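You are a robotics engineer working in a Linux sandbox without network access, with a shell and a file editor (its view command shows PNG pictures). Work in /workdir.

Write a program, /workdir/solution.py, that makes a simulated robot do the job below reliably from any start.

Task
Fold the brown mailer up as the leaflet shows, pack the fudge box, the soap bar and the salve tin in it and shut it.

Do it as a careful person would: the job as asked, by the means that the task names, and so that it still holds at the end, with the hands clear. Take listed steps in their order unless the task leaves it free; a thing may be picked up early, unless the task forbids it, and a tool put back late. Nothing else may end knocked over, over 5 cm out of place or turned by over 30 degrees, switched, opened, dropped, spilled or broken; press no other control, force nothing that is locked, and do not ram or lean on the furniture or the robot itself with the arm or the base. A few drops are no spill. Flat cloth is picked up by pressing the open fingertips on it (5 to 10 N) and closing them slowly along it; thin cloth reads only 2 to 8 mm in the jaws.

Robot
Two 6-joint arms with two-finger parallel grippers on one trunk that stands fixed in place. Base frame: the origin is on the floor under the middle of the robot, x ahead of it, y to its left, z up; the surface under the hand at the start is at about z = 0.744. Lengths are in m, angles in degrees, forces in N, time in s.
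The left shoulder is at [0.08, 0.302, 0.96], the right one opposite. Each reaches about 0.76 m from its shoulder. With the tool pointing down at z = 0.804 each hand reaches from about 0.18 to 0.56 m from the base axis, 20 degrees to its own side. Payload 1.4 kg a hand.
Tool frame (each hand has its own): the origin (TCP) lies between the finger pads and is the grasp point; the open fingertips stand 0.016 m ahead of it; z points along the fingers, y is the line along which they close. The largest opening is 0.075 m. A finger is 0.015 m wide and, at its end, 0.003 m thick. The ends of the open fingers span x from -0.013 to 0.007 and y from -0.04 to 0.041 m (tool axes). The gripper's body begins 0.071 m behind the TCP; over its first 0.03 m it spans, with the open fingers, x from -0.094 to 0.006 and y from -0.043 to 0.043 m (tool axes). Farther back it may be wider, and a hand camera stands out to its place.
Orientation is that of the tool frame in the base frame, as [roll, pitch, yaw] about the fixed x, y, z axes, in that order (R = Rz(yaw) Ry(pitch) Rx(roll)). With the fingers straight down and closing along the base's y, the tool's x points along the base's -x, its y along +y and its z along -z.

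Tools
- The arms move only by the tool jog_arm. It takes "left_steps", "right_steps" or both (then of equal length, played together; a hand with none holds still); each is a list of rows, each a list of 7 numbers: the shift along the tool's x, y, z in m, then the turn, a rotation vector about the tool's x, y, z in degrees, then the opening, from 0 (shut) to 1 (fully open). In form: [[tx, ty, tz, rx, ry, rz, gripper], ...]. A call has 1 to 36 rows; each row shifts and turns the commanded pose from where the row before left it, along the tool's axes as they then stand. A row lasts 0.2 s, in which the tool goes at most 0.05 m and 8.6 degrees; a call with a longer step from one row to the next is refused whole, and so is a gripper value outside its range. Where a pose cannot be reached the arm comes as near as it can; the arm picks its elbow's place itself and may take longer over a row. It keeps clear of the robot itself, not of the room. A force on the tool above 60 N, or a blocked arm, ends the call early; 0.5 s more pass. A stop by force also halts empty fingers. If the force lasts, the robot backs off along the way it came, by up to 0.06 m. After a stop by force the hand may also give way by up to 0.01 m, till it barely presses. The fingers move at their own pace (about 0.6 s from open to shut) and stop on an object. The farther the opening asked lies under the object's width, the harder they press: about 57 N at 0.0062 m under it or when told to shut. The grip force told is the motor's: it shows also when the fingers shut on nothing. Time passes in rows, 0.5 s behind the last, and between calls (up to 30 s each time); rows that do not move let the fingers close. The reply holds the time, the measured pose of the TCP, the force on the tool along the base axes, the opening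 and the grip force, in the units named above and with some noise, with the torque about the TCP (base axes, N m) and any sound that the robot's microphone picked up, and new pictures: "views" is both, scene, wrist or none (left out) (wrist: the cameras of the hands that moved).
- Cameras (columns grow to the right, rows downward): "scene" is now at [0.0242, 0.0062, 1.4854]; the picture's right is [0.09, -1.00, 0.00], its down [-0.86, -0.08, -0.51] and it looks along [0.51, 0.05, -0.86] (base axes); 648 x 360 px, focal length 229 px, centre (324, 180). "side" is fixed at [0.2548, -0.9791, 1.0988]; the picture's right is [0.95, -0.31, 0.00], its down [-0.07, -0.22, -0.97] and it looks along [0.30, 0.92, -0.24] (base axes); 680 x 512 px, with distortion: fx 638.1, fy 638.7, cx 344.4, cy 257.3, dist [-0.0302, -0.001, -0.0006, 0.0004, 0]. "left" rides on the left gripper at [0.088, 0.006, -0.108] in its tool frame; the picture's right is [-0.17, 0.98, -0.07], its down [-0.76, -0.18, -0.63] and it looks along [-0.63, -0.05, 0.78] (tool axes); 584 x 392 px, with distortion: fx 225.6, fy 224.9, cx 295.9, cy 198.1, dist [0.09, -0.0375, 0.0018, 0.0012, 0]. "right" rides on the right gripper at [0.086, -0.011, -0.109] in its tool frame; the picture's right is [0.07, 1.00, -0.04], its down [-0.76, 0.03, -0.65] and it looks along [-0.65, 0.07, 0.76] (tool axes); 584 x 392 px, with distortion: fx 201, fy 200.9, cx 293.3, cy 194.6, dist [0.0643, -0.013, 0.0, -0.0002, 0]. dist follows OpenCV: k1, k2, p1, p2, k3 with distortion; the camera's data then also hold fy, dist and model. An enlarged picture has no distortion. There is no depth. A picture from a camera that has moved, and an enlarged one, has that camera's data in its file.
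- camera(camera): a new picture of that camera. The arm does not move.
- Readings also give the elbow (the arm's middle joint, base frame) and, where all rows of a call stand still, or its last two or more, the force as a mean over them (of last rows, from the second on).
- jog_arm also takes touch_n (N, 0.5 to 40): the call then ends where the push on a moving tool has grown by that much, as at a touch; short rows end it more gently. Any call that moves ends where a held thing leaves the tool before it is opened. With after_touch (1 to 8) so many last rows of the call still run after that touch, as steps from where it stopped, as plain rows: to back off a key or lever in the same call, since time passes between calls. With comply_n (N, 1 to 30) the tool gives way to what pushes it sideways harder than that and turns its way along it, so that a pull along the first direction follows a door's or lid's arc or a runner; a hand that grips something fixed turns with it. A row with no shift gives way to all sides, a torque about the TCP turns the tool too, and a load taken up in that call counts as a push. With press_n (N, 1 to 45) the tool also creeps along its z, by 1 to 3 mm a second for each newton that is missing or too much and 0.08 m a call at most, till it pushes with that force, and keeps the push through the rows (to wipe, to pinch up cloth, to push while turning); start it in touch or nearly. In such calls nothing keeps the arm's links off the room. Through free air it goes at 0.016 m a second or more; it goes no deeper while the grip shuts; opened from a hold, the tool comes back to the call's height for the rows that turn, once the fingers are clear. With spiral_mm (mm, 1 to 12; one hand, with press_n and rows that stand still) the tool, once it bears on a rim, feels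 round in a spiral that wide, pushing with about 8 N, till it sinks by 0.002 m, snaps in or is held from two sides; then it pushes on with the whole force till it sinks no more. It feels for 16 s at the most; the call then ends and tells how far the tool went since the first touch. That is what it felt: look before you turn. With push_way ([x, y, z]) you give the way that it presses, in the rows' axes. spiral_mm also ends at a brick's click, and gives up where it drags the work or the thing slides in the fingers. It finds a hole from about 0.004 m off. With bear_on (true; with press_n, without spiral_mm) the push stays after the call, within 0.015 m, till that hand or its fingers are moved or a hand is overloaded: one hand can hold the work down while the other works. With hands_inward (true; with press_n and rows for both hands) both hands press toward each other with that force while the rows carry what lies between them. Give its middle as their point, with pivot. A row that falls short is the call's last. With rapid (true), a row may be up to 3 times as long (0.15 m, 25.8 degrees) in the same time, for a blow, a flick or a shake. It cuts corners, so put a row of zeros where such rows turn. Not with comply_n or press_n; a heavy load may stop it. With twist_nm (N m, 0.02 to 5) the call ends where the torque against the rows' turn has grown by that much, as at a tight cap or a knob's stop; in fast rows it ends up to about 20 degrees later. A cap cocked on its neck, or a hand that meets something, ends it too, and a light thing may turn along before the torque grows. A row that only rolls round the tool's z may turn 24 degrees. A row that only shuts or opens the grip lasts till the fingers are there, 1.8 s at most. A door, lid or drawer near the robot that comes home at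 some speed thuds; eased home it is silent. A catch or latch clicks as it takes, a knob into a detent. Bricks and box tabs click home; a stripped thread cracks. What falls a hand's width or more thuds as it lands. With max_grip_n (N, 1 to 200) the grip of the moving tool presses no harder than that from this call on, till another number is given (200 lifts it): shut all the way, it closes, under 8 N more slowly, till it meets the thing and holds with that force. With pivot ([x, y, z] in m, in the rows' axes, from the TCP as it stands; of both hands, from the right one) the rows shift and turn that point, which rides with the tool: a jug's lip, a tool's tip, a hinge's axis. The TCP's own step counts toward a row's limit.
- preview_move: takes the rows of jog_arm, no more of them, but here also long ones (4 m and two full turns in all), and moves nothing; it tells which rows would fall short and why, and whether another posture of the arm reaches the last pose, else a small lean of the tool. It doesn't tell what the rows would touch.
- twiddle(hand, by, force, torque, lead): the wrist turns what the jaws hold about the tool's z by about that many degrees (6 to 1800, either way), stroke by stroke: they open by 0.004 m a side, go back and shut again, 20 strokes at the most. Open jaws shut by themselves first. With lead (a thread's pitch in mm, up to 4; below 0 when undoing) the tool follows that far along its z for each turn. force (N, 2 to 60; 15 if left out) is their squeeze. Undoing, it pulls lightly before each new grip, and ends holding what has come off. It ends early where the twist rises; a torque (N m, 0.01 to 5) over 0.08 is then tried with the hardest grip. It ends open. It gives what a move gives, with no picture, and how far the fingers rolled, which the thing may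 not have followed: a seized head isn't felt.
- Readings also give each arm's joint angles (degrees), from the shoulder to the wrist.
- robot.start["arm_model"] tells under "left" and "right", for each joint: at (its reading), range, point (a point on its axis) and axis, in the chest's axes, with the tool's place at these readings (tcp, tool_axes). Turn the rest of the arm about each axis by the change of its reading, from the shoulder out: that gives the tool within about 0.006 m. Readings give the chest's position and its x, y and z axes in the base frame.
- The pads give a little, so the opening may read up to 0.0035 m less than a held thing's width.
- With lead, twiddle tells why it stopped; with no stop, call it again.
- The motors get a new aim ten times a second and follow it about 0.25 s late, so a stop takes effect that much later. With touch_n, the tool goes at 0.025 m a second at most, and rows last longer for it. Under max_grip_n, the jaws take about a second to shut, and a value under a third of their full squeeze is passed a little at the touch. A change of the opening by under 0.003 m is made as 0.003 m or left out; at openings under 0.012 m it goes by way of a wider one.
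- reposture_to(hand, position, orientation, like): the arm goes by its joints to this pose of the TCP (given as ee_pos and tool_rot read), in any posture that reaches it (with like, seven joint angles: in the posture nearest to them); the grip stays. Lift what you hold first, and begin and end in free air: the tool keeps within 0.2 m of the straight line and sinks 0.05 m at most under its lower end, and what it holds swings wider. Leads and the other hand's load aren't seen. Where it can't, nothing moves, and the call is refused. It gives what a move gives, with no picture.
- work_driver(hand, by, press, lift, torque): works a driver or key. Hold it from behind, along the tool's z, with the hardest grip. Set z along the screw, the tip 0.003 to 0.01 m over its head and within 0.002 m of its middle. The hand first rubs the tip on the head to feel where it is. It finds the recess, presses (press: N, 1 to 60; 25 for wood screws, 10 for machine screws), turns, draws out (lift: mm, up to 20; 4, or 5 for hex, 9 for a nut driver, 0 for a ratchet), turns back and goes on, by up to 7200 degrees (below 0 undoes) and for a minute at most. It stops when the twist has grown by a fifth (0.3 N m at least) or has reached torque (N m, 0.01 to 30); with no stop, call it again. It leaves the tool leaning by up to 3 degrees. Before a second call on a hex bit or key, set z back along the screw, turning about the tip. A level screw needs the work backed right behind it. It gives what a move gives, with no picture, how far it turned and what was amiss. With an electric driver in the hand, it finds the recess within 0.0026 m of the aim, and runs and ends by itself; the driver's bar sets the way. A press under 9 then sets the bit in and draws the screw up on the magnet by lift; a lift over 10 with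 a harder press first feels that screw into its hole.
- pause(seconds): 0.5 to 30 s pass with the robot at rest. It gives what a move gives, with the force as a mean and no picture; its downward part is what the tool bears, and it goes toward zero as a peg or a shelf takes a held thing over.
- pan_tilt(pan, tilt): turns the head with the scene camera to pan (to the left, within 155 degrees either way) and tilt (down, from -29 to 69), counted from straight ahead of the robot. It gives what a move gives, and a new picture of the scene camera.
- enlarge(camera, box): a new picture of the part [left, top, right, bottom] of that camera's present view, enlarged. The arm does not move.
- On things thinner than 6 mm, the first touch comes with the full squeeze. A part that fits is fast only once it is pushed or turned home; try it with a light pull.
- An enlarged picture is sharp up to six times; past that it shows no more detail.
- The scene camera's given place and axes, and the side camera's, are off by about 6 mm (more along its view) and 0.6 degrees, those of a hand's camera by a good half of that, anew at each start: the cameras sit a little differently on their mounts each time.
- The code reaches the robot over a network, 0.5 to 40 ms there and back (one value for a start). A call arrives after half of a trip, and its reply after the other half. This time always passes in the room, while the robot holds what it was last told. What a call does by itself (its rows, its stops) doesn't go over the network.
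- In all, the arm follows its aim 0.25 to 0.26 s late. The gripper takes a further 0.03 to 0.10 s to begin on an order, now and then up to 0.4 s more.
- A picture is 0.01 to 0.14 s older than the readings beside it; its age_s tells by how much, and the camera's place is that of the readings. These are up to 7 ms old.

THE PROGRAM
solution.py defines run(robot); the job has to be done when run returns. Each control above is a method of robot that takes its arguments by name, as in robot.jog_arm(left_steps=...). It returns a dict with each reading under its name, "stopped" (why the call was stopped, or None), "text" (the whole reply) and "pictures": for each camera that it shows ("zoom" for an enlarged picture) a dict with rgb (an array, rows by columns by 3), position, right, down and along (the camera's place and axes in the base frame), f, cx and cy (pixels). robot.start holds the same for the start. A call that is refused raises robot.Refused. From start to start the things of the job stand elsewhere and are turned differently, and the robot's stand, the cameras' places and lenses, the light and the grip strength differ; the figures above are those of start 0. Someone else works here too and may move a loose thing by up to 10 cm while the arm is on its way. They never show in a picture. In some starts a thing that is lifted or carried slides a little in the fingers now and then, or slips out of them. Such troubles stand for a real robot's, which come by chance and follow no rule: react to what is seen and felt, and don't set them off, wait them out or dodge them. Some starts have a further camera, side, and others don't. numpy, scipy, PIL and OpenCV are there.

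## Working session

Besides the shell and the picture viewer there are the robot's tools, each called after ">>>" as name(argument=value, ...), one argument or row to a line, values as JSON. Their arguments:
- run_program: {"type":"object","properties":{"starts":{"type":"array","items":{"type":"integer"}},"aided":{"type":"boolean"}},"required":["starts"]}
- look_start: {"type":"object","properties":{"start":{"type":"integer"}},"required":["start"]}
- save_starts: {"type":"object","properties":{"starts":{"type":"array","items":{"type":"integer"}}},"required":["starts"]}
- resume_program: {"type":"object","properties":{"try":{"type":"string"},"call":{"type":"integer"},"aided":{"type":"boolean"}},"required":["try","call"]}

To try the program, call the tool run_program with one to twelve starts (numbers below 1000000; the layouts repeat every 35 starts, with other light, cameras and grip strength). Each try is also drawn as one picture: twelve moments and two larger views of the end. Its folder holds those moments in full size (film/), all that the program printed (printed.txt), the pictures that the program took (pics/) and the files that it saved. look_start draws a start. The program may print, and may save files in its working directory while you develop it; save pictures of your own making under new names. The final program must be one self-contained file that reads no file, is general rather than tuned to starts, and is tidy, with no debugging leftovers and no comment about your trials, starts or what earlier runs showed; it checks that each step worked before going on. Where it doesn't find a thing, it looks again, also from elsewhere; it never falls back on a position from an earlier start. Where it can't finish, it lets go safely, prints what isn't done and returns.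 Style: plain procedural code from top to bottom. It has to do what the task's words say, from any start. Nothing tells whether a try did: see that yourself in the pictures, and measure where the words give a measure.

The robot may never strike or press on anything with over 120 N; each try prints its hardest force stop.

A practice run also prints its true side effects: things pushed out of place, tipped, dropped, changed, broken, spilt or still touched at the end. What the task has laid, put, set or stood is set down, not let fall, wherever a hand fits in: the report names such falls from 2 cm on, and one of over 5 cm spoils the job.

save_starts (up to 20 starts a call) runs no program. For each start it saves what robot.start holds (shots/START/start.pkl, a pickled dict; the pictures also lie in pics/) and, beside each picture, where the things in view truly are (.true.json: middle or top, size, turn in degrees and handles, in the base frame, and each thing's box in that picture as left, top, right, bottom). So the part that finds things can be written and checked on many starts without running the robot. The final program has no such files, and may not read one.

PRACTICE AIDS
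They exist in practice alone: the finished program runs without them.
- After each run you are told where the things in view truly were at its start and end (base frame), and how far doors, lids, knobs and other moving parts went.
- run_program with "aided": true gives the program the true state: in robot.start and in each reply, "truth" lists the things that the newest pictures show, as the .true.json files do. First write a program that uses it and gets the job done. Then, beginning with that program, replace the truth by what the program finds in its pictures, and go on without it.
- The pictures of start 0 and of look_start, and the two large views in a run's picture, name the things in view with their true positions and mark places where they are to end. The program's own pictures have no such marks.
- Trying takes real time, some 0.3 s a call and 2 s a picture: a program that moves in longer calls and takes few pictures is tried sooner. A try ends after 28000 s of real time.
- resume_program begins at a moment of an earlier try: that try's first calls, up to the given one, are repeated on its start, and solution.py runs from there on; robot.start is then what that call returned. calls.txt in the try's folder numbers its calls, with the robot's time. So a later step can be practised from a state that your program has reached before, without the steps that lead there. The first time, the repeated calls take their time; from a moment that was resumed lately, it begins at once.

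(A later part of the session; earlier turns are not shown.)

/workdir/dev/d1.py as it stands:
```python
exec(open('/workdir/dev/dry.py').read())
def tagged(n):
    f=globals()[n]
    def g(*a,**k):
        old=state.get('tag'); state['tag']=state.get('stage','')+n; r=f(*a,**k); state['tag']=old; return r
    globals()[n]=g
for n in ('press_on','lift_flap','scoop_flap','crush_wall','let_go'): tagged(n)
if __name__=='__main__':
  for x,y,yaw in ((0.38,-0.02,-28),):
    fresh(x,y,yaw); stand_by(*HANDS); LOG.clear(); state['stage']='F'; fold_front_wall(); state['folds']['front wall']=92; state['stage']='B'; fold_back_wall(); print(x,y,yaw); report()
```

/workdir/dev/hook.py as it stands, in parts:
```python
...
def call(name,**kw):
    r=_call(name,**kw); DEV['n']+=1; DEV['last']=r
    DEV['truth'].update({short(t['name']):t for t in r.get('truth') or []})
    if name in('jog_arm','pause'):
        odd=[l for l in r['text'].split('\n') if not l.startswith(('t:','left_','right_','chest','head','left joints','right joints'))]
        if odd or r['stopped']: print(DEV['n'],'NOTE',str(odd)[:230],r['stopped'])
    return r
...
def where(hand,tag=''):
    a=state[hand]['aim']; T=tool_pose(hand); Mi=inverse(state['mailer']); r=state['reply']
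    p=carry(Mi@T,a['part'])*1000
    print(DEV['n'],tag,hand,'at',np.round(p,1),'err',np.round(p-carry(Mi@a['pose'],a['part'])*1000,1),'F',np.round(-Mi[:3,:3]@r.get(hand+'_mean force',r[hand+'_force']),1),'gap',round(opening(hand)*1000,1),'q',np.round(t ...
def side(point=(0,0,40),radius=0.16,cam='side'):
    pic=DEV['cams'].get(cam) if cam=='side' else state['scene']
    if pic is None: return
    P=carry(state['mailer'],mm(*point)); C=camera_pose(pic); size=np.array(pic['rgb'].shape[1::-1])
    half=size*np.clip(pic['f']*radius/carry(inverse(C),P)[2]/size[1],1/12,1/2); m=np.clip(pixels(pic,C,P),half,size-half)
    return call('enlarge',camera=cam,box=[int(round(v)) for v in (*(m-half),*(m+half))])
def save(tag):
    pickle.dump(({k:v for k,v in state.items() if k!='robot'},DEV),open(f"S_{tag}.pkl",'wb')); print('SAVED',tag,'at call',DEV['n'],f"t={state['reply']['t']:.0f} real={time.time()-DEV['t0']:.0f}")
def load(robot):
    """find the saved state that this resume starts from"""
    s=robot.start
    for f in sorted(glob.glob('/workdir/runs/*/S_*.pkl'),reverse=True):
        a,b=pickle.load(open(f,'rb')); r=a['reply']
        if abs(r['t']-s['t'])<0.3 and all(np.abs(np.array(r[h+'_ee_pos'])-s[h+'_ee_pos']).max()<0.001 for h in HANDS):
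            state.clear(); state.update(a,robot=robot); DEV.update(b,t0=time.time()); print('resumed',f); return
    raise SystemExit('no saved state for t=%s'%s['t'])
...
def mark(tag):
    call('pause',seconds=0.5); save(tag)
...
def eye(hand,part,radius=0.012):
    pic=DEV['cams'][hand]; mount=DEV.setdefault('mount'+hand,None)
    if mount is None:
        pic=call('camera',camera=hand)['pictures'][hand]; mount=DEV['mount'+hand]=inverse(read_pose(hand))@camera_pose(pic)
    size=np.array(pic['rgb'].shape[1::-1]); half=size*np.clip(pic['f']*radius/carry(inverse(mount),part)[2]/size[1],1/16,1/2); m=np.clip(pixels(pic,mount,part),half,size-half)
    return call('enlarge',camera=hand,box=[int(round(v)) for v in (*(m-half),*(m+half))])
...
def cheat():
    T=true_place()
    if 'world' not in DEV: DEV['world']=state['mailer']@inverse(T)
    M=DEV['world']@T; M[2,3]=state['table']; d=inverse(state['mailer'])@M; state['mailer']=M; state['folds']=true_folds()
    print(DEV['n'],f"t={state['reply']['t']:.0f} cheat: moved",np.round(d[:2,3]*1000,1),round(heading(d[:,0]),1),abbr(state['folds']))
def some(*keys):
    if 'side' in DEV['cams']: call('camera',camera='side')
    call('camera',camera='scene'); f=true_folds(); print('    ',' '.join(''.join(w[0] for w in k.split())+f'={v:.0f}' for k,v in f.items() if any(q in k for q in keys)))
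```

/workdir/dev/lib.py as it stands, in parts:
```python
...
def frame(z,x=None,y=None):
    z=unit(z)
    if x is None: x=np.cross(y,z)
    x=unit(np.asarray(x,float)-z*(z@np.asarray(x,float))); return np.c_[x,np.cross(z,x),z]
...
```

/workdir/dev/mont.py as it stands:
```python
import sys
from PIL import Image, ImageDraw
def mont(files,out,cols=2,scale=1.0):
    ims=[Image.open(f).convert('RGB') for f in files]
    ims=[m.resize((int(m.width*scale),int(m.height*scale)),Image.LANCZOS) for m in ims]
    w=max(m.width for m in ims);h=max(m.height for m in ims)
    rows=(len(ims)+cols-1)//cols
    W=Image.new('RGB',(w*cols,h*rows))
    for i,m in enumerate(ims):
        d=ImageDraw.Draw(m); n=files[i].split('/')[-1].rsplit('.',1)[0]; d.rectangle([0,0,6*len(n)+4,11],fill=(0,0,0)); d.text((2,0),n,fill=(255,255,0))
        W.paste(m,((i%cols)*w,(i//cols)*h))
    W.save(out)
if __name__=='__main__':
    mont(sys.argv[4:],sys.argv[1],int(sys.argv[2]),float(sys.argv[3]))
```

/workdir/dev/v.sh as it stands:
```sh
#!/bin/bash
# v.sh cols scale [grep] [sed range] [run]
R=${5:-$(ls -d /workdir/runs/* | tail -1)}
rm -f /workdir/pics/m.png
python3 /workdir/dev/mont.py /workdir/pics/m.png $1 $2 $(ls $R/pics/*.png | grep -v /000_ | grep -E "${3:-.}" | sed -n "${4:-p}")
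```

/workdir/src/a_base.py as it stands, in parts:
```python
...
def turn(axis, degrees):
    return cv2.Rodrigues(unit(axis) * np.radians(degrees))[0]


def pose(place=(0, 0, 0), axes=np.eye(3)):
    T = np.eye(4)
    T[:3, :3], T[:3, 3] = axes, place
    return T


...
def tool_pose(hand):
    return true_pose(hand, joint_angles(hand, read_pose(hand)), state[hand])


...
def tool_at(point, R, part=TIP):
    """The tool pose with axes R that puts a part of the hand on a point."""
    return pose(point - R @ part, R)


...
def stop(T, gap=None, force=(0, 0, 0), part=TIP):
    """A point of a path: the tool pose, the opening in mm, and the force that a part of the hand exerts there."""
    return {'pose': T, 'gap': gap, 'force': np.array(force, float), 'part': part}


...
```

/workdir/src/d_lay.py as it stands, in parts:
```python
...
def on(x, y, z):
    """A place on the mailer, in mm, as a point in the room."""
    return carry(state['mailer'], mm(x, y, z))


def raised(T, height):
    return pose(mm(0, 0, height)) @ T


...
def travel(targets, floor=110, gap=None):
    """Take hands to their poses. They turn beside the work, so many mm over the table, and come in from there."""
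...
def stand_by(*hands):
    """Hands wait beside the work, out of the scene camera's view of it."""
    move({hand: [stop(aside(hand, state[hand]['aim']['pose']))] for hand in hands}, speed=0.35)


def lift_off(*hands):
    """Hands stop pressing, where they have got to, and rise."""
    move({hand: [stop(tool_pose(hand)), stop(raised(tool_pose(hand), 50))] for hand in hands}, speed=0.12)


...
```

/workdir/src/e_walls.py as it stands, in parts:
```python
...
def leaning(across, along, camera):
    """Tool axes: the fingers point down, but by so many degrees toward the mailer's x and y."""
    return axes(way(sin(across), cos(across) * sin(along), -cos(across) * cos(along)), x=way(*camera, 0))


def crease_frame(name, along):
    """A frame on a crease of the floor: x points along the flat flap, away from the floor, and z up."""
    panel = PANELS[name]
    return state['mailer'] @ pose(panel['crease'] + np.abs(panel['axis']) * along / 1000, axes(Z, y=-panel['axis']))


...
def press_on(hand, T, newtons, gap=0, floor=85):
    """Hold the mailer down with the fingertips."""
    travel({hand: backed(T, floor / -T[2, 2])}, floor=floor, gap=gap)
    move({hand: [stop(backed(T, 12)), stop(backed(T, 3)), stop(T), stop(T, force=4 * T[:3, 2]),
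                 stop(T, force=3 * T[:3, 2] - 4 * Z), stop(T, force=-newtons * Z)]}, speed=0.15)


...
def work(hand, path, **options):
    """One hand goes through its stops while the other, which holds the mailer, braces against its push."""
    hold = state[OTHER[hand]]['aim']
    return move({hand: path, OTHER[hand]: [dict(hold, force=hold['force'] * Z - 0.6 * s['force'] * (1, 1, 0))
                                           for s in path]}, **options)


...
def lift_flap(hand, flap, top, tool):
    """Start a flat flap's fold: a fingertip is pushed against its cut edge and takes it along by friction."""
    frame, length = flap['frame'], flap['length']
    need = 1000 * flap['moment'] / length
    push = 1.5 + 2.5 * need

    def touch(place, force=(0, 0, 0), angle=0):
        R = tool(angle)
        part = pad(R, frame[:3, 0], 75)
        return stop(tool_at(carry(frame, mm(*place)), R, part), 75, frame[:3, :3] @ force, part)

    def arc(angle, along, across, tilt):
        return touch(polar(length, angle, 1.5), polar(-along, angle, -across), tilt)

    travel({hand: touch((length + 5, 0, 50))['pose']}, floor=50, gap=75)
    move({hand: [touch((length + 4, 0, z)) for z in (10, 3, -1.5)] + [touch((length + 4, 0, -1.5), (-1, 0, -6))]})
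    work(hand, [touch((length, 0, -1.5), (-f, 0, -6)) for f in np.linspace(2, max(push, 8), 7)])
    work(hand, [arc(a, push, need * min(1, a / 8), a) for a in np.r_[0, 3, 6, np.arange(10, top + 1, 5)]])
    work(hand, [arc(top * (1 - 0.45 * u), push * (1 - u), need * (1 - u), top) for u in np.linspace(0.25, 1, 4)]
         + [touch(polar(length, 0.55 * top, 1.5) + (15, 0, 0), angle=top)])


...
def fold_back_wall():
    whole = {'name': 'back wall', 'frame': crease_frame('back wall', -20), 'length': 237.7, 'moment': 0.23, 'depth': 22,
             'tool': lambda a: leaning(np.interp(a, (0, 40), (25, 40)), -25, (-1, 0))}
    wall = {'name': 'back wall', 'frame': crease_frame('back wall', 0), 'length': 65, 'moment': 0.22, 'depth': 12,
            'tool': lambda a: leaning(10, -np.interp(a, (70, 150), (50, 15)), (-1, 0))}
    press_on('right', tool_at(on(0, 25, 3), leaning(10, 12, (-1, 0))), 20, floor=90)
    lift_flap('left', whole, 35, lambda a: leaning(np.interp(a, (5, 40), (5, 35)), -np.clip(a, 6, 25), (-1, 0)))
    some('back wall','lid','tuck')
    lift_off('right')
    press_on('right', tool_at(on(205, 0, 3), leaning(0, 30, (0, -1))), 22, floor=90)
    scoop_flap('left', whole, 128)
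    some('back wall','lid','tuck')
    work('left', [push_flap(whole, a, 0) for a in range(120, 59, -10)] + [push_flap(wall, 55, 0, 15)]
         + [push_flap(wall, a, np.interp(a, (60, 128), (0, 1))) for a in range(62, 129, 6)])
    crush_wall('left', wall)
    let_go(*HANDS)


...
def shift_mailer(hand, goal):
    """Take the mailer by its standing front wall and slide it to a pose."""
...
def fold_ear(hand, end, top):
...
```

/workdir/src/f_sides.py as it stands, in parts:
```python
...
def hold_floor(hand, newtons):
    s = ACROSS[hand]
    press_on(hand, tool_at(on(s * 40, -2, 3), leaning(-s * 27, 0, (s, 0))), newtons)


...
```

>>> resume_program(
  try="023_start8",
  call=69,
  aided=true,
)

```text
start 8: the program ran to its end; ended at 226 s after 75 calls; force stops 1, the hardest at 60 N; side effects: farm box is still touched; picture: runs/051_start8/film.png
truly, at the start (base frame, m): brown mailer middle [0.368, 0.042, 0.74], turned 1.0 degrees; fudge box middle [0.269, 0.498, 0.75], turned 164.0 degrees; brown mailer inside top [0.368, 0.046, 0.742], turned 1.0 degrees; soap bar middle [0.511, 0.309, 0.749], turned 45.0 degrees; salve tin middle [0.492, -0.259, 0.748], turned 139.0 degrees; brown mailer left front ear middle [0.248, -0.05, 0.74], turned to -0.0 degrees (shut 90.0, open 0.0); brown mailer left outer wall middle [0.237, 0.04, 0.74], turned to -0.0 degrees (shut 90.0, open 0.0); brown mailer front wall middle [0.369, -0.049, 0.74], turned to 0.0 degrees (shut 90.0, open 0.0); brown mailer left wall top middle [0.201, 0.039, 0.74], turned to -0.0 degrees (shut 90.0, open 0.0); brown mailer left inner wall middle [0.166, 0.038, 0.74], turned to -0.0 degrees (shut 90.0, open 0.0); brown mailer left back ear middle [0.245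, 0.13, 0.74], turned to 0.0 degrees (shut 90.0, open 0.0); brown mailer lid middle [0.364, 0.223, 0.74], turned to -0.0 degrees (shut 90.0, open 0.0); brown mailer back wall middle [0.366, 0.134, 0.74], turned to -0.0 degrees (shut 90.0, open 0.0); brown mailer left lid wing middle [0.253, 0.222, 0.74], turned to 0.0 degrees (shut 90.0, open 0.0); brown mailer tuck flap middle [0.363, 0.31, 0.74], turned to -0.0 degrees (shut 90.0, open 0.0); brown mailer right front ear middle [0.491, -0.046, 0.74], turned to -0.0 degrees (shut 90.0, open 0.0)
truly, at the end (base frame, m): brown mailer middle [0.382, -0.002, 0.74], turned -77.0 degrees; fudge box middle [0.269, 0.498, 0.75], turned 164.0 degrees; brown mailer inside top [0.386, -0.001, 0.742], turned -77.0 degrees; soap bar middle [0.525, 0.309, 0.749], turned 51.0 degrees; salve tin middle [0.487, -0.363, 0.748], turned 121.0 degrees; brown mailer front wall middle [0.32, -0.016, 0.772], turned to 82.0 degrees (shut 90.0, open 0.0); brown mailer right outer wall middle [0.411, -0.13, 0.74], turned to 0.0 degrees (shut 90.0, open 0.0); brown mailer right front ear middle [0.329, -0.132, 0.769], turned to -40.8 degrees (shut 90.0, open 0.0); brown mailer back wall middle [0.472, 0.018, 0.74], turned to -0.0 degrees (shut 90.0, open 0.0); brown mailer right wall top middle [0.419, -0.165, 0.74], turned to -0.0 degrees (shut 90.0, open 0.0); brown mailer right back ear middle [0.497, -0.1, 0.741], turned to 0.3 degrees (shut 90.0, open 0.0); brown mailer left inner wall middle [0.337, 0.195, 0.741], turned to 0.1 degrees (shut 90.0, open 0.0); brown mailer right inner wall middle [0.427, -0.199, 0.74], turned to -0.0 degrees (shut 90.0, open 0.0); brown mailer left wall top middle [0.345, 0.161, 0.741], turned to 0.1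 degrees (shut 90.0, open 0.0); brown mailer left outer wall middle [0.353, 0.126, 0.741], turned to 0.3 degrees (shut 90.0, open 0.0); brown mailer left front ear middle [0.278, 0.092, 0.769], turned to -41.2 degrees (shut 90.0, open 0.0)
truly, parts that move: brown mailer left front ear turns from 90 (shut) to 0 (open) degrees: -0 at the start, -77.8 to -0 on the way, -41.2 at the end; brown mailer left outer wall turns from 90 (shut) to 0 (open) degrees: -0 at the start, -0 to 0.9 on the way, 0.3 at the end; brown mailer front wall turns from 90 (shut) to 0 (open) degrees: 0 at the start, 0 to 161.1 on the way, 82 at the end; brown mailer left wall top turns from 90 (shut) to 0 (open) degrees: -0 at the start, -0 to 0.1 on the way, 0.1 at the end; brown mailer left inner wall turns from 90 (shut) to 0 (open) degrees: -0 at the start, -0 to 0.1 on the way, 0.1 at the end; brown mailer left back ear turns from 90 (shut) to 0 (open) degrees: 0 at the start, 0 to 0.6 on the way, 0 at the end; brown mailer lid turns from 90 (shut) to 0 (open) degrees: -0 at the start, -0 to 0.1 on the way, 0.1 at the end; brown mailer back wall turns from 90 (shut) to 0 (open) degrees: -0 at the start, -0.2 to -0 on the way, -0 at the end
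resumed /workdir/runs/023_start8/S_square.pkl
70 t=104 cheat: moved [0. 0.] 0.0 
     fw=12
82 166.9152442196761 right at [ 27.2 -11.7  16.1] err [-2.8  0.2 -4.1] F [ -0.1   3.6 -20. ] gap 0.0 q [ 29.  37. 108.  22.  82.  61.]
     lfe=-78 fw=161 lbe=0 l=-0 bw=0 t=-0 rfe=-78 rbe=0
88 t=141 cheat: moved [-0.7 -0.9] 0.2 lfe=-43 fw=94 rfe=-43
SAVED front at call 89 t=142 real=49
     l=0 bw=0 t=-0
     l=0 bw=-0 t=0
107 -174.22415582324655 left at [-25.8  11.8   0.9] err [-25.8   2.1 -20.1] F [ -0.7  -3.4 -17.8] gap 0.0 q [39. 53. 83. 38. 77. 10.]
     lfe=-43 fw=82 lbe=0 l=0 bw=-0 t=0 rfe=-41 rbe=0
113 t=192 cheat: moved [  74.2 -166.2] 15.2 lfe=-43 fw=82 rfe=-41
SAVED back at call 115 t=193 real=95
121 t=206 cheat: moved [-11.4 -16.5] 13.4 lfe=-41 fw=82 rfe=-41
SAVED B at call 122 t=207 real=114
126 NOTE ['stops so far: 1, the hardest at 60 N', 'stopped in row 3 (left hand): the force on the tool passed its limit at 60 N (the readings are from after the stop); the commanded pose is now the measured one'] stopped in row 3 (left hand): the force on the tool passed its limit at 60 N (the readings are from after the stop); the commanded pose is now the measured one
     fw=82 lwt=0 lbe=1 bw=0 rwt=-0
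129 NOTE ['stops so far: 1, the hardest at 60 N'] None
     lfe=-41 low=0 fw=82 lwt=0 liw=0 lbe=0 bw=-0 lw=0 rwt=-0
133 NOTE ["left hand out of reach, approached as far as the arm can: row 8 (row 8: the arm would meet the robot's body; short by 0.013 m and 7.0 degrees)", 'stops so far: 1, the hardest at 60 N'] None
134 NOTE ["left hand out of reach, approached as far as the arm can: row 1 (row 1: the arm would meet the robot's body; short by 0.02 m and 8.0 degrees)", 'stops so far: 1, the hardest at 60 N'] None
     lfe=-41 fw=82 lwt=0 bw=-0 rwt=-0
137 NOTE ["left hand out of reach, approached as far as the arm can: row 1 (row 1: the arm would meet the robot's body; short by 0.024 m and 8.0 degrees)", 'stops so far: 1, the hardest at 60 N'] None
     lfe=-41 low=0 fw=82 lwt=0 liw=0 lbe=0 bw=-0 lw=0 rwt=-0
141 NOTE ['stops so far: 1, the hardest at 60 N'] None
142 t=225 cheat: moved [2.7 0. ] -0.5 lfe=-41 fw=82 rfe=-41
144 NOTE ['stops so far: 1, the hardest at 60 N'] None
SAVED ears at call 144 t=226 real=139
```

```bash
cd /workdir && ls runs/051_start8/pics | head -40; sed -n 88,102p runs/051_start8/calls.txt | cut -c1-150; ls runs/051_start8/film
```

```text
089_scene.json
089_scene.png
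099_side.json
099_side.png
100_scene.json
100_scene.png
105_side.json
105_side.png
106_scene.json
106_scene.png
111_scene.json
111_scene.png
121_side.json
121_side.png
122_scene.json
122_scene.png
129_side.json
129_side.png
130_scene.json
130_scene.png
134_side.json
134_side.png
135_scene.json
135_scene.png
139_scene.json
139_scene.png
140_zoom.json
140_zoom.png
148_scene.json
148_scene.png
154_side.json
154_side.png
155_scene.json
155_scene.png
157_side.json
157_side.png
158_scene.json
158_scene.png
159_zoom.json
159_zoom.png
88 140.6 s camera
89 141.7 s pause
90 143.8 s jog_arm
91 146.4 s jog_arm
92 147.9 s jog_arm
93 149.3 s jog_arm
94 151.2 s jog_arm
95 153.8 s jog_arm
96 155.4 s jog_arm
97 155.4 s camera
98 155.4 s camera
99 157.4 s jog_arm
100 161.0 s jog_arm
101 163.9 s jog_arm
102 165.3 s jog_arm
00_103s.png
01_111s.png
02_119s.png
03_132s.png
04_141s.png
05_155s.png
06_183s.png
07_192s.png
08_206s.png
09_220s.png
10_224s.png
11_226s.png
```

View /workdir/runs/051_start8/film.png

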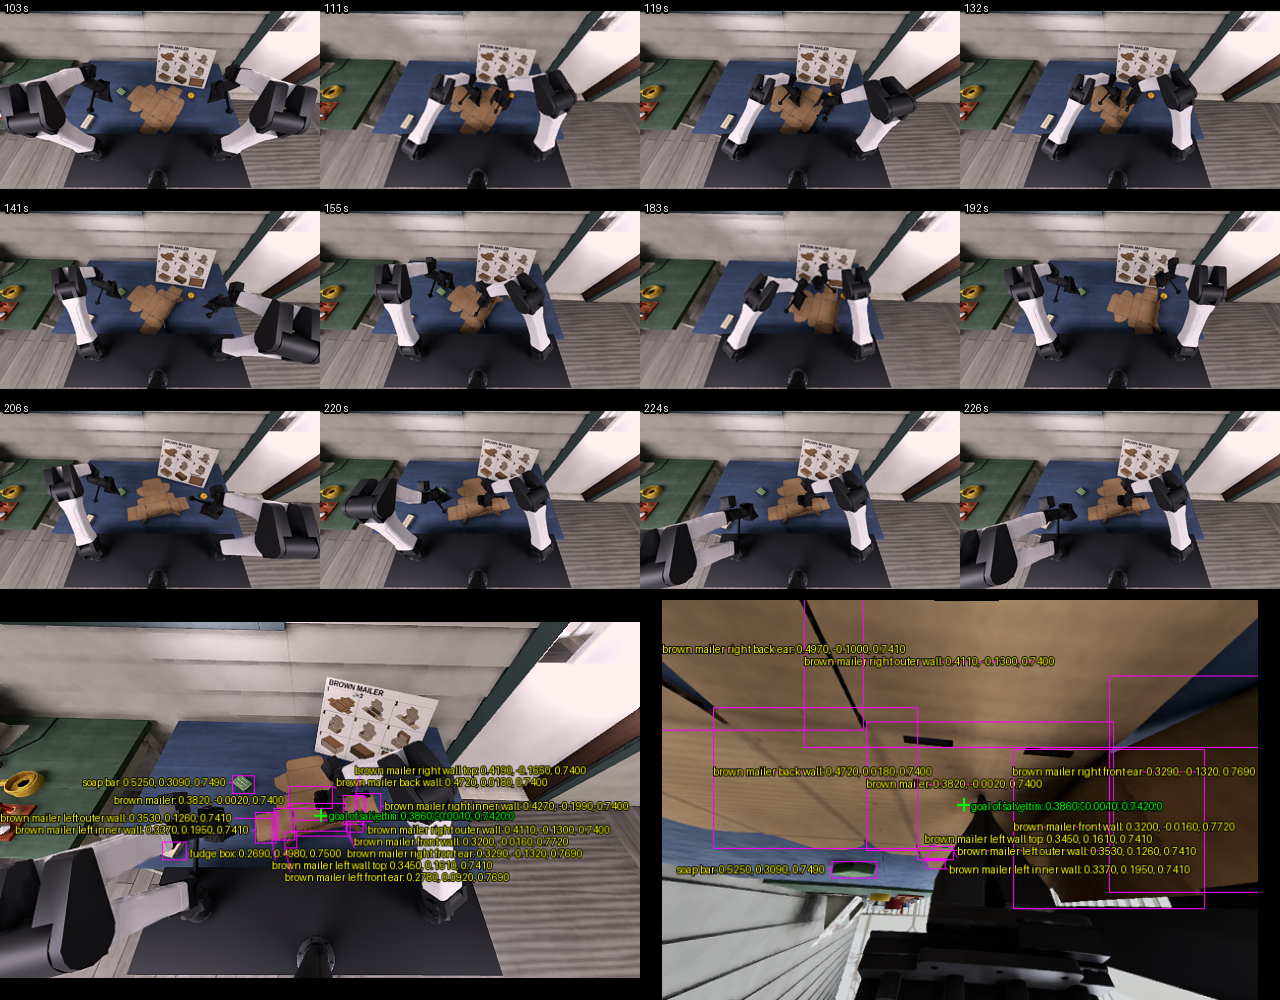

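```bash
cd /workdir && python3 - <<'E'
from PIL import Image
a=Image.open('runs/051_start8/pics/111_scene.png').crop((180,120,400,260)).resize((880,560),Image.LANCZOS)
b=Image.open('runs/051_start8/pics/122_scene.png').crop((180,120,400,260)).resize((880,560),Image.LANCZOS)
m=Image.new('RGB',(1760,560)); m.paste(a,(0,0)); m.paste(b,(880,0)); m.resize((1320,420)).save('pics/m.png')
E
grep -h "" runs/050_start8/printed.txt | head -20
```

```text
resumed /workdir/runs/023_start8/S_square.pkl
70 t=104 cheat: moved [0. 0.] 0.0 
     fw=13
82 166.512656601677 right at [ 26.  -12.7  16.2] err [-4.  -0.7 -4. ] F [  0.4   4.3 -21.2] gap 0.0 q [ 29.  37. 108.  23.  81.  61.]
     lfe=-77 fw=161 lbe=0 l=-0 bw=0 t=-0 rfe=-77 rbe=0
88 t=135 cheat: moved [-0.5 -1.9] 0.1 lfe=-38 fw=86 rfe=-38
SAVED front at call 89 t=136 real=45
     l=4 bw=-0 t=1
     l=48 bw=-0 t=5
107 160.46994410000954 left at [-3.  -3.2 27.2] err [ -3.  -12.9   6.2] F [  0.3  -3.8 -24.7] gap 0.0 q [39. 50. 82. 36. 73. 11.]
     lfe=-38 fw=83 lbe=-51 l=-6 bw=155 t=5 rfe=-38 rbe=-51
113 t=180 cheat: moved [ 0.3 -2. ] 0.7 lfe=-38 fw=82 lbe=-30 l=2 bw=84 rfe=-38 rbe=-30
SAVED back at call 116 t=182 real=95
```

View /workdir/pics/m.png

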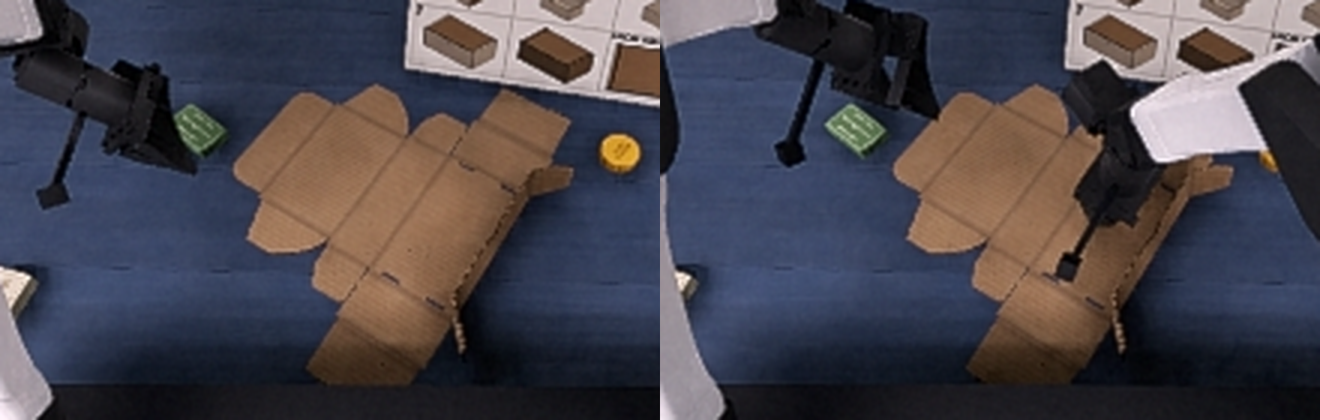

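```bash
cd /workdir && python3 - <<'E'
p='src/e_walls.py'; s=open(p).read()
old=s[s.index("    press_on('right', tool_at(on(0, 25, 3), leaning(10, 12"):s.index("    press_on('right', tool_at(on(205")]
new='''    press_on('right', tool_at(on(-20, 175, 3), leaning(5, 40, (-1, 0))), 22, floor=90)
    lift_flap('left', {'frame': crease_frame('tuck', -20), 'length': 58.1, 'moment': 0.19}, 40,
              lambda a: leaning(np.interp(a, (5, 30), (3, 12)), -np.clip(a, 6, 30), (-1, 0)))
    some('back wall','lid','tuck')
    lift_off('right')
'''
s=s.replace(old,new); open(p,'w').write(s)
p='src/d_lay.py'; s=open(p).read()
s=s.replace("stop(raised(tool_pose(hand), 50))]","stop(raised(tool_pose(hand), 95))]"); open(p,'w').write(s)
E
python3 dev/d1.py | grep -v ^F
cat > solution.py <<'E'
exec(open('/workdir/dev/hook.py').read())
def run(robot):
    load(robot); cheat()
    fold_back_wall(); cheat(); side((0,0,60),0.2); mark('back')
    if state['folds']['back wall']<60: return
    shift_mailer('right',pose((0.40,0,state['table']),turn(Z,-90))); stand_by('right'); cheat(); mark('B')
    for h in ('left',):
        hold_floor(OTHER[h],10)
        for e in ('back','front'):
            fold_ear(h,e,140); some(h,'t wall','k wall'); side((0,0,60),0.2)
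        stand_by(h); cheat(); side((0,0,60),0.2,'scene'); mark('ears')
E
```

```text
0.38 -0.02 -28
Bpress_on right 49 leeway 23 [-9, 1, 152, -11, 78, 70] hands 133 table 27 {'lid': 7, 'right inner wall': 9}
Blift_flap left 31 leeway 21 [3, 56, 70, 67, 48, -23] hands 37 table 45 {'tuck': 11}
Blift_flap right 22 leeway 43 [43, 65, 92, 14, 89, 73] hands 38 table 27 {'lid': 7}
None right 33 leeway 42 [43, 44, 84, 11, 83, 76] hands 64 table 27 {'lid': 7, 'right inner wall': 9}
Bscoop_flap left 25 leeway 39 [-4, 51, 75, 49, 57, -26] hands 169 table 32 {'tuck': 8}
Bscoop_flap right 21 leeway 52 [16, 65, 78, 36, 74, -42] hands 94 table 39 {'right inner wall': 9}
None left 25 leeway 36 [17, 53, 81, 44, 38, -6] hands 75 table 51 {}
Bcrush_wall left 55 leeway 37 [16, 54, 81, 44, 39, -6] hands 74 table 58 {}
Bcrush_wall right 55 leeway 51 [16, 65, 78, 37, 74, -42] hands 74 table 39 {'right inner wall': 9}
Blet_go left 11 leeway 21 [7, 51, 70, 67, 40, -20] hands 113 table 58 {}
Blet_go right 11 leeway 51 [12, 42, 80, 37, 67, -46] hands 187 table 39 {'right inner wall': 9}
```

>>> resume_program(
  try="051_start8",
  call=89,
  aided=true,
)

```text
start 8: the program ran to its end; ended at 193 s after 27 calls; force stops 0; side effects: none; picture: runs/052_start8/film.png
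truly, at the start (base frame, m): brown mailer middle [0.368, 0.042, 0.74], turned 1.0 degrees; fudge box middle [0.269, 0.498, 0.75], turned 164.0 degrees; brown mailer inside top [0.368, 0.046, 0.742], turned 1.0 degrees; soap bar middle [0.511, 0.309, 0.749], turned 45.0 degrees; salve tin middle [0.492, -0.259, 0.748], turned 139.0 degrees; brown mailer left front ear middle [0.248, -0.05, 0.74], turned to -0.0 degrees (shut 90.0, open 0.0); brown mailer left outer wall middle [0.237, 0.04, 0.74], turned to -0.0 degrees (shut 90.0, open 0.0); brown mailer front wall middle [0.369, -0.049, 0.74], turned to 0.0 degrees (shut 90.0, open 0.0); brown mailer left wall top middle [0.201, 0.039, 0.74], turned to -0.0 degrees (shut 90.0, open 0.0); brown mailer left inner wall middle [0.166, 0.038, 0.74], turned to -0.0 degrees (shut 90.0, open 0.0); brown mailer left back ear middle [0.245, 0.13, 0.74], turned to 0.0 degrees (shut 90.0, open 0.0); brown mailer lid middle [0.364, 0.223, 0.74], turned to -0.0 degrees (shut 90.0, open 0.0); brown mailer back wall middle [0.366, 0.134, 0.74], turned to -0.0 degrees (shut 90.0, open 0.0); brown mailer left lid wing middle [0.253, 0.222, 0.74], turned to 0.0 degrees (shut 90.0, open 0.0); brown mailer tuck flap middle [0.363, 0.31, 0.74], turned to -0.0 degrees (shut 90.0, open 0.0); brown mailer right front ear middle [0.491, -0.046, 0.74], turned to -0.0 degrees (shut 90.0, open 0.0)
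truly, at the end (base frame, m): brown mailer middle [0.379, -0.034, 0.74], turned -31.0 degrees; fudge box middle [0.269, 0.498, 0.75], turned 164.0 degrees; brown mailer inside top [0.382, -0.03, 0.742], turned -31.0 degrees; soap bar middle [0.525, 0.309, 0.749], turned 51.0 degrees; salve tin middle [0.492, -0.259, 0.748], turned 139.0 degrees; brown mailer tuck flap middle [0.519, 0.195, 0.741], turned to 0.8 degrees (shut 90.0, open 0.0); brown mailer left lid wing middle [0.379, 0.18, 0.74], turned to 0.1 degrees (shut 90.0, open 0.0); brown mailer right front ear middle [0.438, -0.157, 0.773], turned to -43.0 degrees (shut 90.0, open 0.0); brown mailer right inner wall middle [0.552, -0.139, 0.74], turned to 0.2 degrees (shut 90.0, open 0.0); brown mailer right wall top middle [0.522, -0.12, 0.74], turned to -0.2 degrees (shut 90.0, open 0.0); leaflet middle [0.698, -0.193, 0.872], turned -100.0 degrees; brown mailer lid middle [0.474, 0.121, 0.74], turned to -0.0 degrees (shut 90.0, open 0.0); brown mailer right outer wall middle [0.491, -0.102, 0.74], turned to 0.0 degrees (shut 90.0, open 0.0); brown mailer left back ear middle [0.323, 0.107, 0.74], turned to 0.2 degrees (shut 90.0, open 0.0); brown mailer back wall middle [0.427, 0.045, 0.74], turned to 0.0 degrees (shut 90.0, open 0.0); brown mailer right lid wing middle [0.569, 0.064, 0.74], turned to 0.1 degrees (shut 90.0, open 0.0)
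truly, parts that move: brown mailer left front ear turns from 90 (shut) to 0 (open) degrees: -0 at the start, -77.8 to -0 on the way, -43 at the end; brown mailer left outer wall turns from 90 (shut) to 0 (open) degrees: -0 at the start, -0 to 0.2 on the way, 0.2 at the end; brown mailer front wall turns from 90 (shut) to 0 (open) degrees: 0 at the start, 0 to 161.1 on the way, 93.8 at the end; brown mailer left wall top turns from 90 (shut) to 0 (open) degrees: -0 at the start, -0 to -0 on the way, 0 at the end; brown mailer left inner wall turns from 90 (shut) to 0 (open) degrees: -0 at the start, -0 to -0 on the way, 0 at the end; brown mailer left back ear turns from 90 (shut) to 0 (open) degrees: 0 at the start, 0 to 0.2 on the way, 0.2 at the end; brown mailer lid turns from 90 (shut) to 0 (open) degrees: -0 at the start, -0 to -0 on the way, -0 at the end; brown mailer back wall turns from 90 (shut) to 0 (open) degrees: -0 at the start, -0.1 to -0 on the way, 0 at the end
resumed /workdir/runs/051_start8/S_front.pkl
90 t=142 cheat: moved [0. 0.] 0.0 lfe=-43 fw=94 rfe=-43
     l=0 bw=-0 t=0
     l=0 bw=-0 t=-0
108 -174.17920328205827 left at [-27.1  13.    1. ] err [-27.1   3.3 -20. ] F [ -0.3  -4.3 -18.7] gap 0.0 q [39. 52. 84. 38. 76. 10.]
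     lfe=-43 fw=94 lbe=0 l=0 bw=0 t=-0 rfe=-43 rbe=0
114 t=192 cheat: moved [-0.2  1.1] 0.0 lfe=-43 fw=94 rfe=-43
SAVED back at call 116 t=193 real=58
```

```bash
cd /workdir && cat > solution.py <<'E'
exec(open('/workdir/dev/hook.py').read())
def run(robot):
    global move
    load(robot); cheat()
    press_on('right', tool_at(on(-20, 175, 3), leaning(5, 40, (-1, 0))), 22, floor=90); where('right')
    m0=move
    def move(paths,*a,**k):
        r=m0(paths,*a,**k); where('left'); eye('left',state['left']['aim']['part'],0.03); return r
    lift_flap('left', {'frame': crease_frame('tuck', -20), 'length': 58.1, 'moment': 0.19}, 40,
              lambda a: leaning(np.interp(a, (5, 30), (3, 12)), -np.clip(a, 6, 30), (-1, 0)))
    some('back wall','lid','tuck')
E
```

```text
(no output)
```

>>> resume_program(
  try="051_start8",
  call=89,
  aided=true,
)

```text
start 8: the program ran to its end; ended at 156 s after 16 calls; force stops 0; side effects: farm box lid is still touched; picture: runs/053_start8/film.png
truly, at the start (base frame, m): brown mailer middle [0.368, 0.042, 0.74], turned 1.0 degrees; fudge box middle [0.269, 0.498, 0.75], turned 164.0 degrees; brown mailer inside top [0.368, 0.046, 0.742], turned 1.0 degrees; soap bar middle [0.511, 0.309, 0.749], turned 45.0 degrees; salve tin middle [0.492, -0.259, 0.748], turned 139.0 degrees; brown mailer left front ear middle [0.248, -0.05, 0.74], turned to -0.0 degrees (shut 90.0, open 0.0); brown mailer left outer wall middle [0.237, 0.04, 0.74], turned to -0.0 degrees (shut 90.0, open 0.0); brown mailer front wall middle [0.369, -0.049, 0.74], turned to 0.0 degrees (shut 90.0, open 0.0); brown mailer left wall top middle [0.201, 0.039, 0.74], turned to -0.0 degrees (shut 90.0, open 0.0); brown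 mailer left inner wall middle [0.166, 0.038, 0.74], turned to -0.0 degrees (shut 90.0, open 0.0); brown mailer left back ear middle [0.245, 0.13, 0.74], turned to 0.0 degrees (shut 90.0, open 0.0); brown mailer lid middle [0.364, 0.223, 0.74], turned to -0.0 degrees (shut 90.0, open 0.0); brown mailer back wall middle [0.366, 0.134, 0.74], turned to -0.0 degrees (shut 90.0, open 0.0); brown mailer left lid wing middle [0.253, 0.222, 0.74], turned to 0.0 degrees (shut 90.0, open 0.0); brown mailer tuck flap middle [0.363, 0.31, 0.74], turned to -0.0 degrees (shut 90.0, open 0.0); brown mailer right front ear middle [0.491, -0.046, 0.74], turned to -0.0 degrees (shut 90.0, open 0.0)
truly, at the end (base frame, m): brown mailer middle [0.38, -0.033, 0.74], turned -32.0 degrees; fudge box middle [0.269, 0.498, 0.75], turned 164.0 degrees; brown mailer inside top [0.382, -0.03, 0.742], turned -32.0 degrees; soap bar middle [0.525, 0.309, 0.749], turned 51.0 degrees; brown mailer lid middle [0.474, 0.121, 0.74], turned to 0.0 degrees (shut 90.0, open 0.0); brown mailer tuck flap middle [0.52, 0.195, 0.74], turned to 0.0 degrees (shut 90.0, open 0.0); brown mailer back wall middle [0.428, 0.045, 0.74], turned to -0.0 degrees (shut 90.0, open 0.0); brown mailer left lid wing middle [0.38, 0.18, 0.74], turned to 0.1 degrees (shut 90.0, open 0.0); brown mailer left back ear middle [0.323, 0.107, 0.74], turned to 0.1 degrees (shut 90.0, open 0.0); brown mailer right lid wing middle [0.569, 0.063, 0.74], turned to 0.1 degrees (shut 90.0, open 0.0); brown mailer right back ear middle [0.53, -0.02, 0.74], turned to 0.0 degrees (shut 90.0, open 0.0); brown mailer left outer wall middle [0.268, 0.035, 0.74], turned to 0.0 degrees (shut 90.0, open 0.0); brown mailer left wall top middle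 [0.237, 0.054, 0.74], turned to 0.0 degrees (shut 90.0, open 0.0); brown mailer front wall middle [0.35, -0.082, 0.773], turned to 93.8 degrees (shut 90.0, open 0.0); brown mailer right outer wall middle [0.491, -0.102, 0.74], turned to 0.0 degrees (shut 90.0, open 0.0); brown mailer left inner wall middle [0.207, 0.072, 0.74], turned to 0.0 degrees (shut 90.0, open 0.0)
truly, parts that move: brown mailer left front ear turns from 90 (shut) to 0 (open) degrees: -0 at the start, -43 to -0 on the way, -43 at the end; brown mailer left outer wall turns from 90 (shut) to 0 (open) degrees: -0 at the start, -0 to -0 on the way, 0 at the end; brown mailer front wall turns from 90 (shut) to 0 (open) degrees: 0 at the start, 0 to 93.9 on the way, 93.8 at the end; brown mailer left wall top turns from 90 (shut) to 0 (open) degrees: -0 at the start, -0 to -0 on the way, 0 at the end; brown mailer left inner wall turns from 90 (shut) to 0 (open) degrees: -0 at the start, -0 to -0 on the way, 0 at the end; brown mailer left back ear turns from 90 (shut) to 0 (open) degrees: 0 at the start, 0 to 0.1 on the way, 0.1 at the end; brown mailer lid turns from 90 (shut) to 0 (open) degrees: -0 at the start, -0 to -0 on the way, 0 at the end; brown mailer back wall turns from 90 (shut) to 0 (open) degrees: -0 at the start, -0 to -0 on the way, -0 at the end
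resumed /workdir/runs/051_start8/S_front.pkl
90 t=142 cheat: moved [0. 0.] 0.0 lfe=-43 fw=94 rfe=-43
92  right at [-26.  167.   -7.7] err [ -6.   -8.  -10.7] F [  0.3   0.3 -22.2] gap 0.0 q [44. 55. 93. -5. 84. 79.]
93  left at [-17.4 258.4  57.3] err [ 2.6 -6.   1.9] F [7.1 3.2 0.2] gap 75.0 q [ 12.  57.  60.  63.  83. -20.]
96  left at [-16.5 293.9   0.6] err [ 3.5 -6.8  0.6] F [-0.3 -0.2 -8.8] gap 75.0 q [ 12.  62.  64.  55.  83. -19.]
98  left at [-17.7 276.4   1.3] err [  2.3 -20.3   1.3] F [-2.3 -6.8 -6.3] gap 75.0 q [ 13.  61.  65.  55.  80. -19.]
100  left at [-40.2 217.   35.4] err [-20.2 -67.1  -2.3] F [-2.5 -1.8  0.2] gap 75.0 q [  7.  61.  63.  70.  49. -23.]
102  left at [-19.5 307.3  22.6] err [ 0.5 -0.7  0.7] F [ 2.2  1.8 -0.4] gap 75.0 q [  1.  65.  54.  67.  58. -28.]
     l=0 bw=-0 t=0
```

```bash
cd /workdir && dev/v.sh 3 0.6 zoom
```

```text
(no output)
```

View /workdir/pics/m.png

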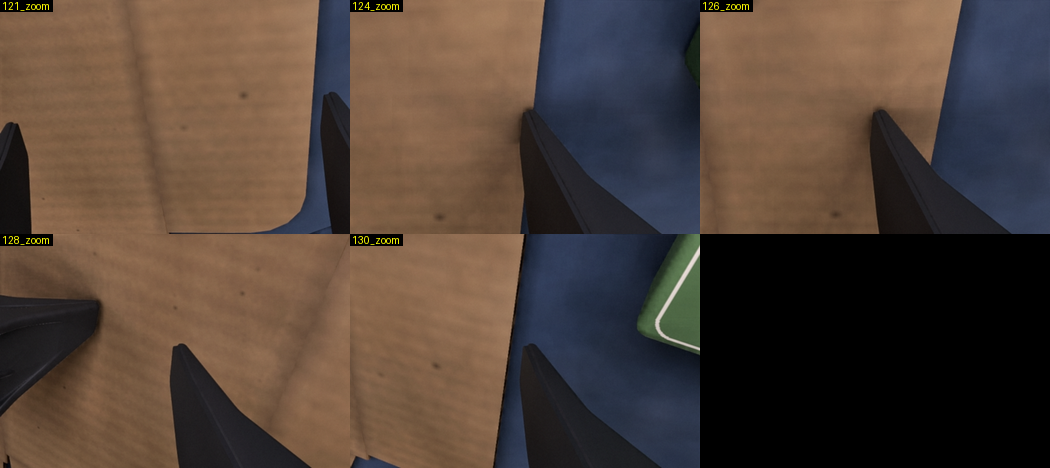

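```bash
cd /workdir && python3 - <<'E'
p='src/e_walls.py'; s=open(p).read()
old=s[s.index("    travel({hand: touch((length + 5, 0, 50))"):s.index("    work(hand, [arc(a, push, need * min(1, a / 8)")]
new='''    down = frame[:3, :3].T @ tool(0)[:, 2]
    travel({hand: touch((length + 6, 0, 50))['pose']}, floor=50, gap=75)
    move({hand: [touch((length + 6, 0, z)) for z in (12, 5, 1, -1.5)]
          + [touch((length + 6, 0, -1.5), f * down) for f in (2, 5)]}, speed=0.1)
    where(hand, 'landed')
    work(hand, [touch((length, 0, -1.5), (-f, 0, -5)) for f in np.linspace(2, max(push, 8), 7)])
    where(hand, 'pushed')
'''
s=s.replace(old,new); open(p,'w').write(s)
E
cat > solution.py <<'E'
exec(open('/workdir/dev/hook.py').read())
def run(robot):
    load(robot); cheat()
    fold_back_wall(); cheat(); side((0,0,60),0.2); mark('back')
    if state['folds']['back wall']<60: return
    shift_mailer('right',pose((0.40,0,state['table']),turn(Z,-90))); stand_by('right'); cheat(); mark('B')
    for h in ('left',):
        hold_floor(OTHER[h],10)
        for e in ('back','front'):
            fold_ear(h,e,140); some(h,'t wall','k wall'); side((0,0,60),0.2)
        stand_by(h); cheat(); side((0,0,60),0.2,'scene'); mark('ears')
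E
```

```text
(no output)
```

>>> resume_program(
  try="051_start8",
  call=89,
  aided=true,
)

```text
start 8: the program ran to its end; ended at 194 s after 27 calls; force stops 0; side effects: none; picture: runs/054_start8/film.png
truly, at the start (base frame, m): brown mailer middle [0.368, 0.042, 0.74], turned 1.0 degrees; fudge box middle [0.269, 0.498, 0.75], turned 164.0 degrees; brown mailer inside top [0.368, 0.046, 0.742], turned 1.0 degrees; soap bar middle [0.511, 0.309, 0.749], turned 45.0 degrees; salve tin middle [0.492, -0.259, 0.748], turned 139.0 degrees; brown mailer left front ear middle [0.248, -0.05, 0.74], turned to -0.0 degrees (shut 90.0, open 0.0); brown mailer left outer wall middle [0.237, 0.04, 0.74], turned to -0.0 degrees (shut 90.0, open 0.0); brown mailer front wall middle [0.369, -0.049, 0.74], turned to 0.0 degrees (shut 90.0, open 0.0); brown mailer left wall top middle [0.201, 0.039, 0.74], turned to -0.0 degrees (shut 90.0, open 0.0); brown mailer left inner wall middle [0.166, 0.038, 0.74], turned to -0.0 degrees (shut 90.0, open 0.0); brown mailer left back ear middle [0.245, 0.13, 0.74], turned to 0.0 degrees (shut 90.0, open 0.0); brown mailer lid middle [0.364, 0.223, 0.74], turned to -0.0 degrees (shut 90.0, open 0.0); brown mailer back wall middle [0.366, 0.134, 0.74], turned to -0.0 degrees (shut 90.0, open 0.0); brown mailer left lid wing middle [0.253, 0.222, 0.74], turned to 0.0 degrees (shut 90.0, open 0.0); brown mailer tuck flap middle [0.363, 0.31, 0.74], turned to -0.0 degrees (shut 90.0, open 0.0); brown mailer right front ear middle [0.491, -0.046, 0.74], turned to -0.0 degrees (shut 90.0, open 0.0)
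truly, at the end (base frame, m): brown mailer middle [0.379, -0.034, 0.745], turned -31.0 degrees; fudge box middle [0.269, 0.498, 0.75], turned 164.0 degrees; brown mailer inside top [0.382, -0.03, 0.746], turned -31.0 degrees; soap bar middle [0.525, 0.309, 0.749], turned 51.0 degrees; salve tin middle [0.492, -0.259, 0.748], turned 139.0 degrees; brown mailer tuck flap middle [0.516, 0.19, 0.78], turned to 6.4 degrees (shut 90.0, open 0.0); brown mailer left lid wing middle [0.378, 0.178, 0.755], turned to 0.1 degrees (shut 90.0, open 0.0); brown mailer right front ear middle [0.439, -0.155, 0.783], turned to -43.0 degrees (shut 90.0, open 0.0); brown mailer right inner wall middle [0.552, -0.139, 0.745], turned to 0.2 degrees (shut 90.0, open 0.0); brown mailer lid middle [0.473, 0.12, 0.755], turned to 14.8 degrees (shut 90.0, open 0.0); brown mailer right wall top middle [0.522, -0.12, 0.745], turned to -0.2 degrees (shut 90.0, open 0.0); leaflet middle [0.698, -0.193, 0.872], turned -100.0 degrees; brown mailer right outer wall middle [0.491, -0.102, 0.745], turned to 0.0 degrees (shut 90.0, open 0.0); brown mailer left back ear middle [0.323, 0.106, 0.741], turned to 0.1 degrees (shut 90.0, open 0.0); brown mailer back wall middle [0.427, 0.045, 0.74], turned to 4.1 degrees (shut 90.0, open 0.0); brown mailer right lid wing middle [0.568, 0.062, 0.755], turned to 0.1 degrees (shut 90.0, open 0.0)
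truly, parts that move: brown mailer left front ear turns from 90 (shut) to 0 (open) degrees: -0 at the start, -43 to -0 on the way, -43 at the end; brown mailer left outer wall turns from 90 (shut) to 0 (open) degrees: -0 at the start, -0 to -0 on the way, 0 at the end; brown mailer front wall turns from 90 (shut) to 0 (open) degrees: 0 at the start, 0 to 93.9 on the way, 93.8 at the end; brown mailer left wall top turns from 90 (shut) to 0 (open) degrees: -0 at the start, -0 to -0 on the way, 0 at the end; brown mailer left inner wall turns from 90 (shut) to 0 (open) degrees: -0 at the start, -0 to -0 on the way, -0 at the end; brown mailer left back ear turns from 90 (shut) to 0 (open) degrees: 0 at the start, 0 to 0.1 on the way, 0.1 at the end; brown mailer lid turns from 90 (shut) to 0 (open) degrees: -0 at the start, -0 to 14.8 on the way, 14.8 at the end; brown mailer back wall turns from 90 (shut) to 0 (open) degrees: -0 at the start, -0 to 4.1 on the way, 4.1 at the end
resumed /workdir/runs/051_start8/S_front.pkl
90 t=142 cheat: moved [0. 0.] 0.0 lfe=-43 fw=94 rfe=-43
94 landed left at [-19.4 298.2  -1.7] err [ 0.6 -4.5 -1.7] F [-0.8 -0.8 -4.9] gap 75.0 q [ 12.  62.  64.  54.  83. -20.]
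95 pushed left at [-19.8 290.8  -1.7] err [ 0.2 -5.9 -1.7] F [ 5.4 -7.6 -4.2] gap 75.0 q [ 12.  61.  65.  54.  82. -19.]
     l=0 bw=-0 t=5
     l=-0 bw=4 t=4
108 -174.00212658070842 left at [-26.6  12.6   0.8] err [-26.6   2.9 -20.2] F [ -0.5  -3.2 -17.1] gap 0.0 q [39. 53. 83. 39. 77. 10.]
     lfe=-43 fw=94 lbe=0 l=14 bw=4 t=4 rfe=-43 rbe=0
114 t=193 cheat: moved [-0.2  1.9] 0.0 lfe=-43 fw=94 l=15 bw=4 t=6 rfe=-43
SAVED back at call 116 t=194 real=62
```

```bash
cd /workdir && dev/v.sh 2 0.8 zoom
```

```text
(no output)
```

View /workdir/pics/m.png

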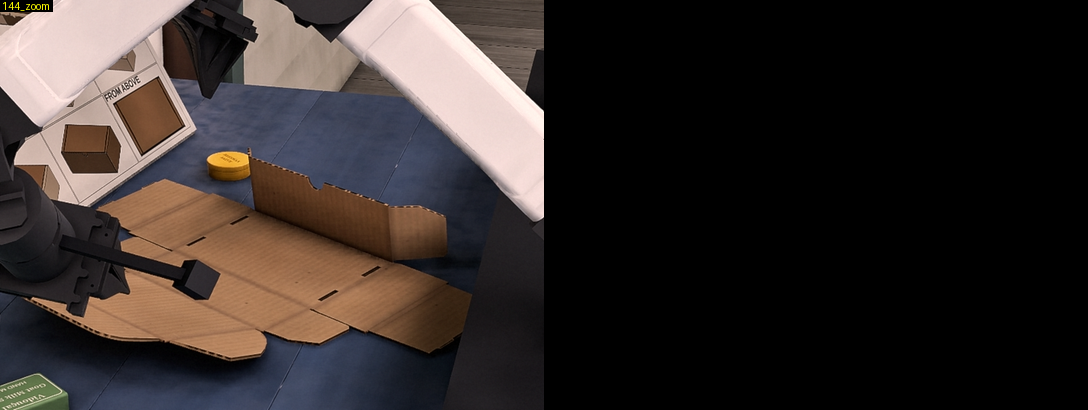

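```bash
cd /workdir && python3 - <<'E'
p='src/e_walls.py'; s=open(p).read()
old="    work(hand, [arc(a, push, need * min(1, a / 8), a) for a in np.r_[0, 3, 6, np.arange(10, top + 1, 5)]])\n"
new=old+"    where(hand, 'top'); some('wall', 'lid', 'tuck'); eye(hand, state[hand]['aim']['part']); call('pause', seconds=1); some('wall', 'lid', 'tuck'); eye(hand, state[hand]['aim']['part'])\n"
s=s.replace(old,new).replace("where(hand, 'pushed')","where(hand, 'pushed'); eye(hand, state[hand]['aim']['part'])"); open(p,'w').write(s)
E
cat > solution.py <<'E'
exec(open('/workdir/dev/hook.py').read())
def run(robot):
    load(robot); cheat()
    press_on('right', tool_at(on(-20, 175, 3), leaning(5, 40, (-1, 0))), 22, floor=90); where('right')
    lift_flap('left', {'frame': crease_frame('tuck', -20), 'length': 58.1, 'moment': 0.19}, 40,
              lambda a: leaning(np.interp(a, (5, 30), (3, 12)), -np.clip(a, 6, 30), (-1, 0)))
    some('back wall','lid','tuck')
E
```

```text
(no output)
```

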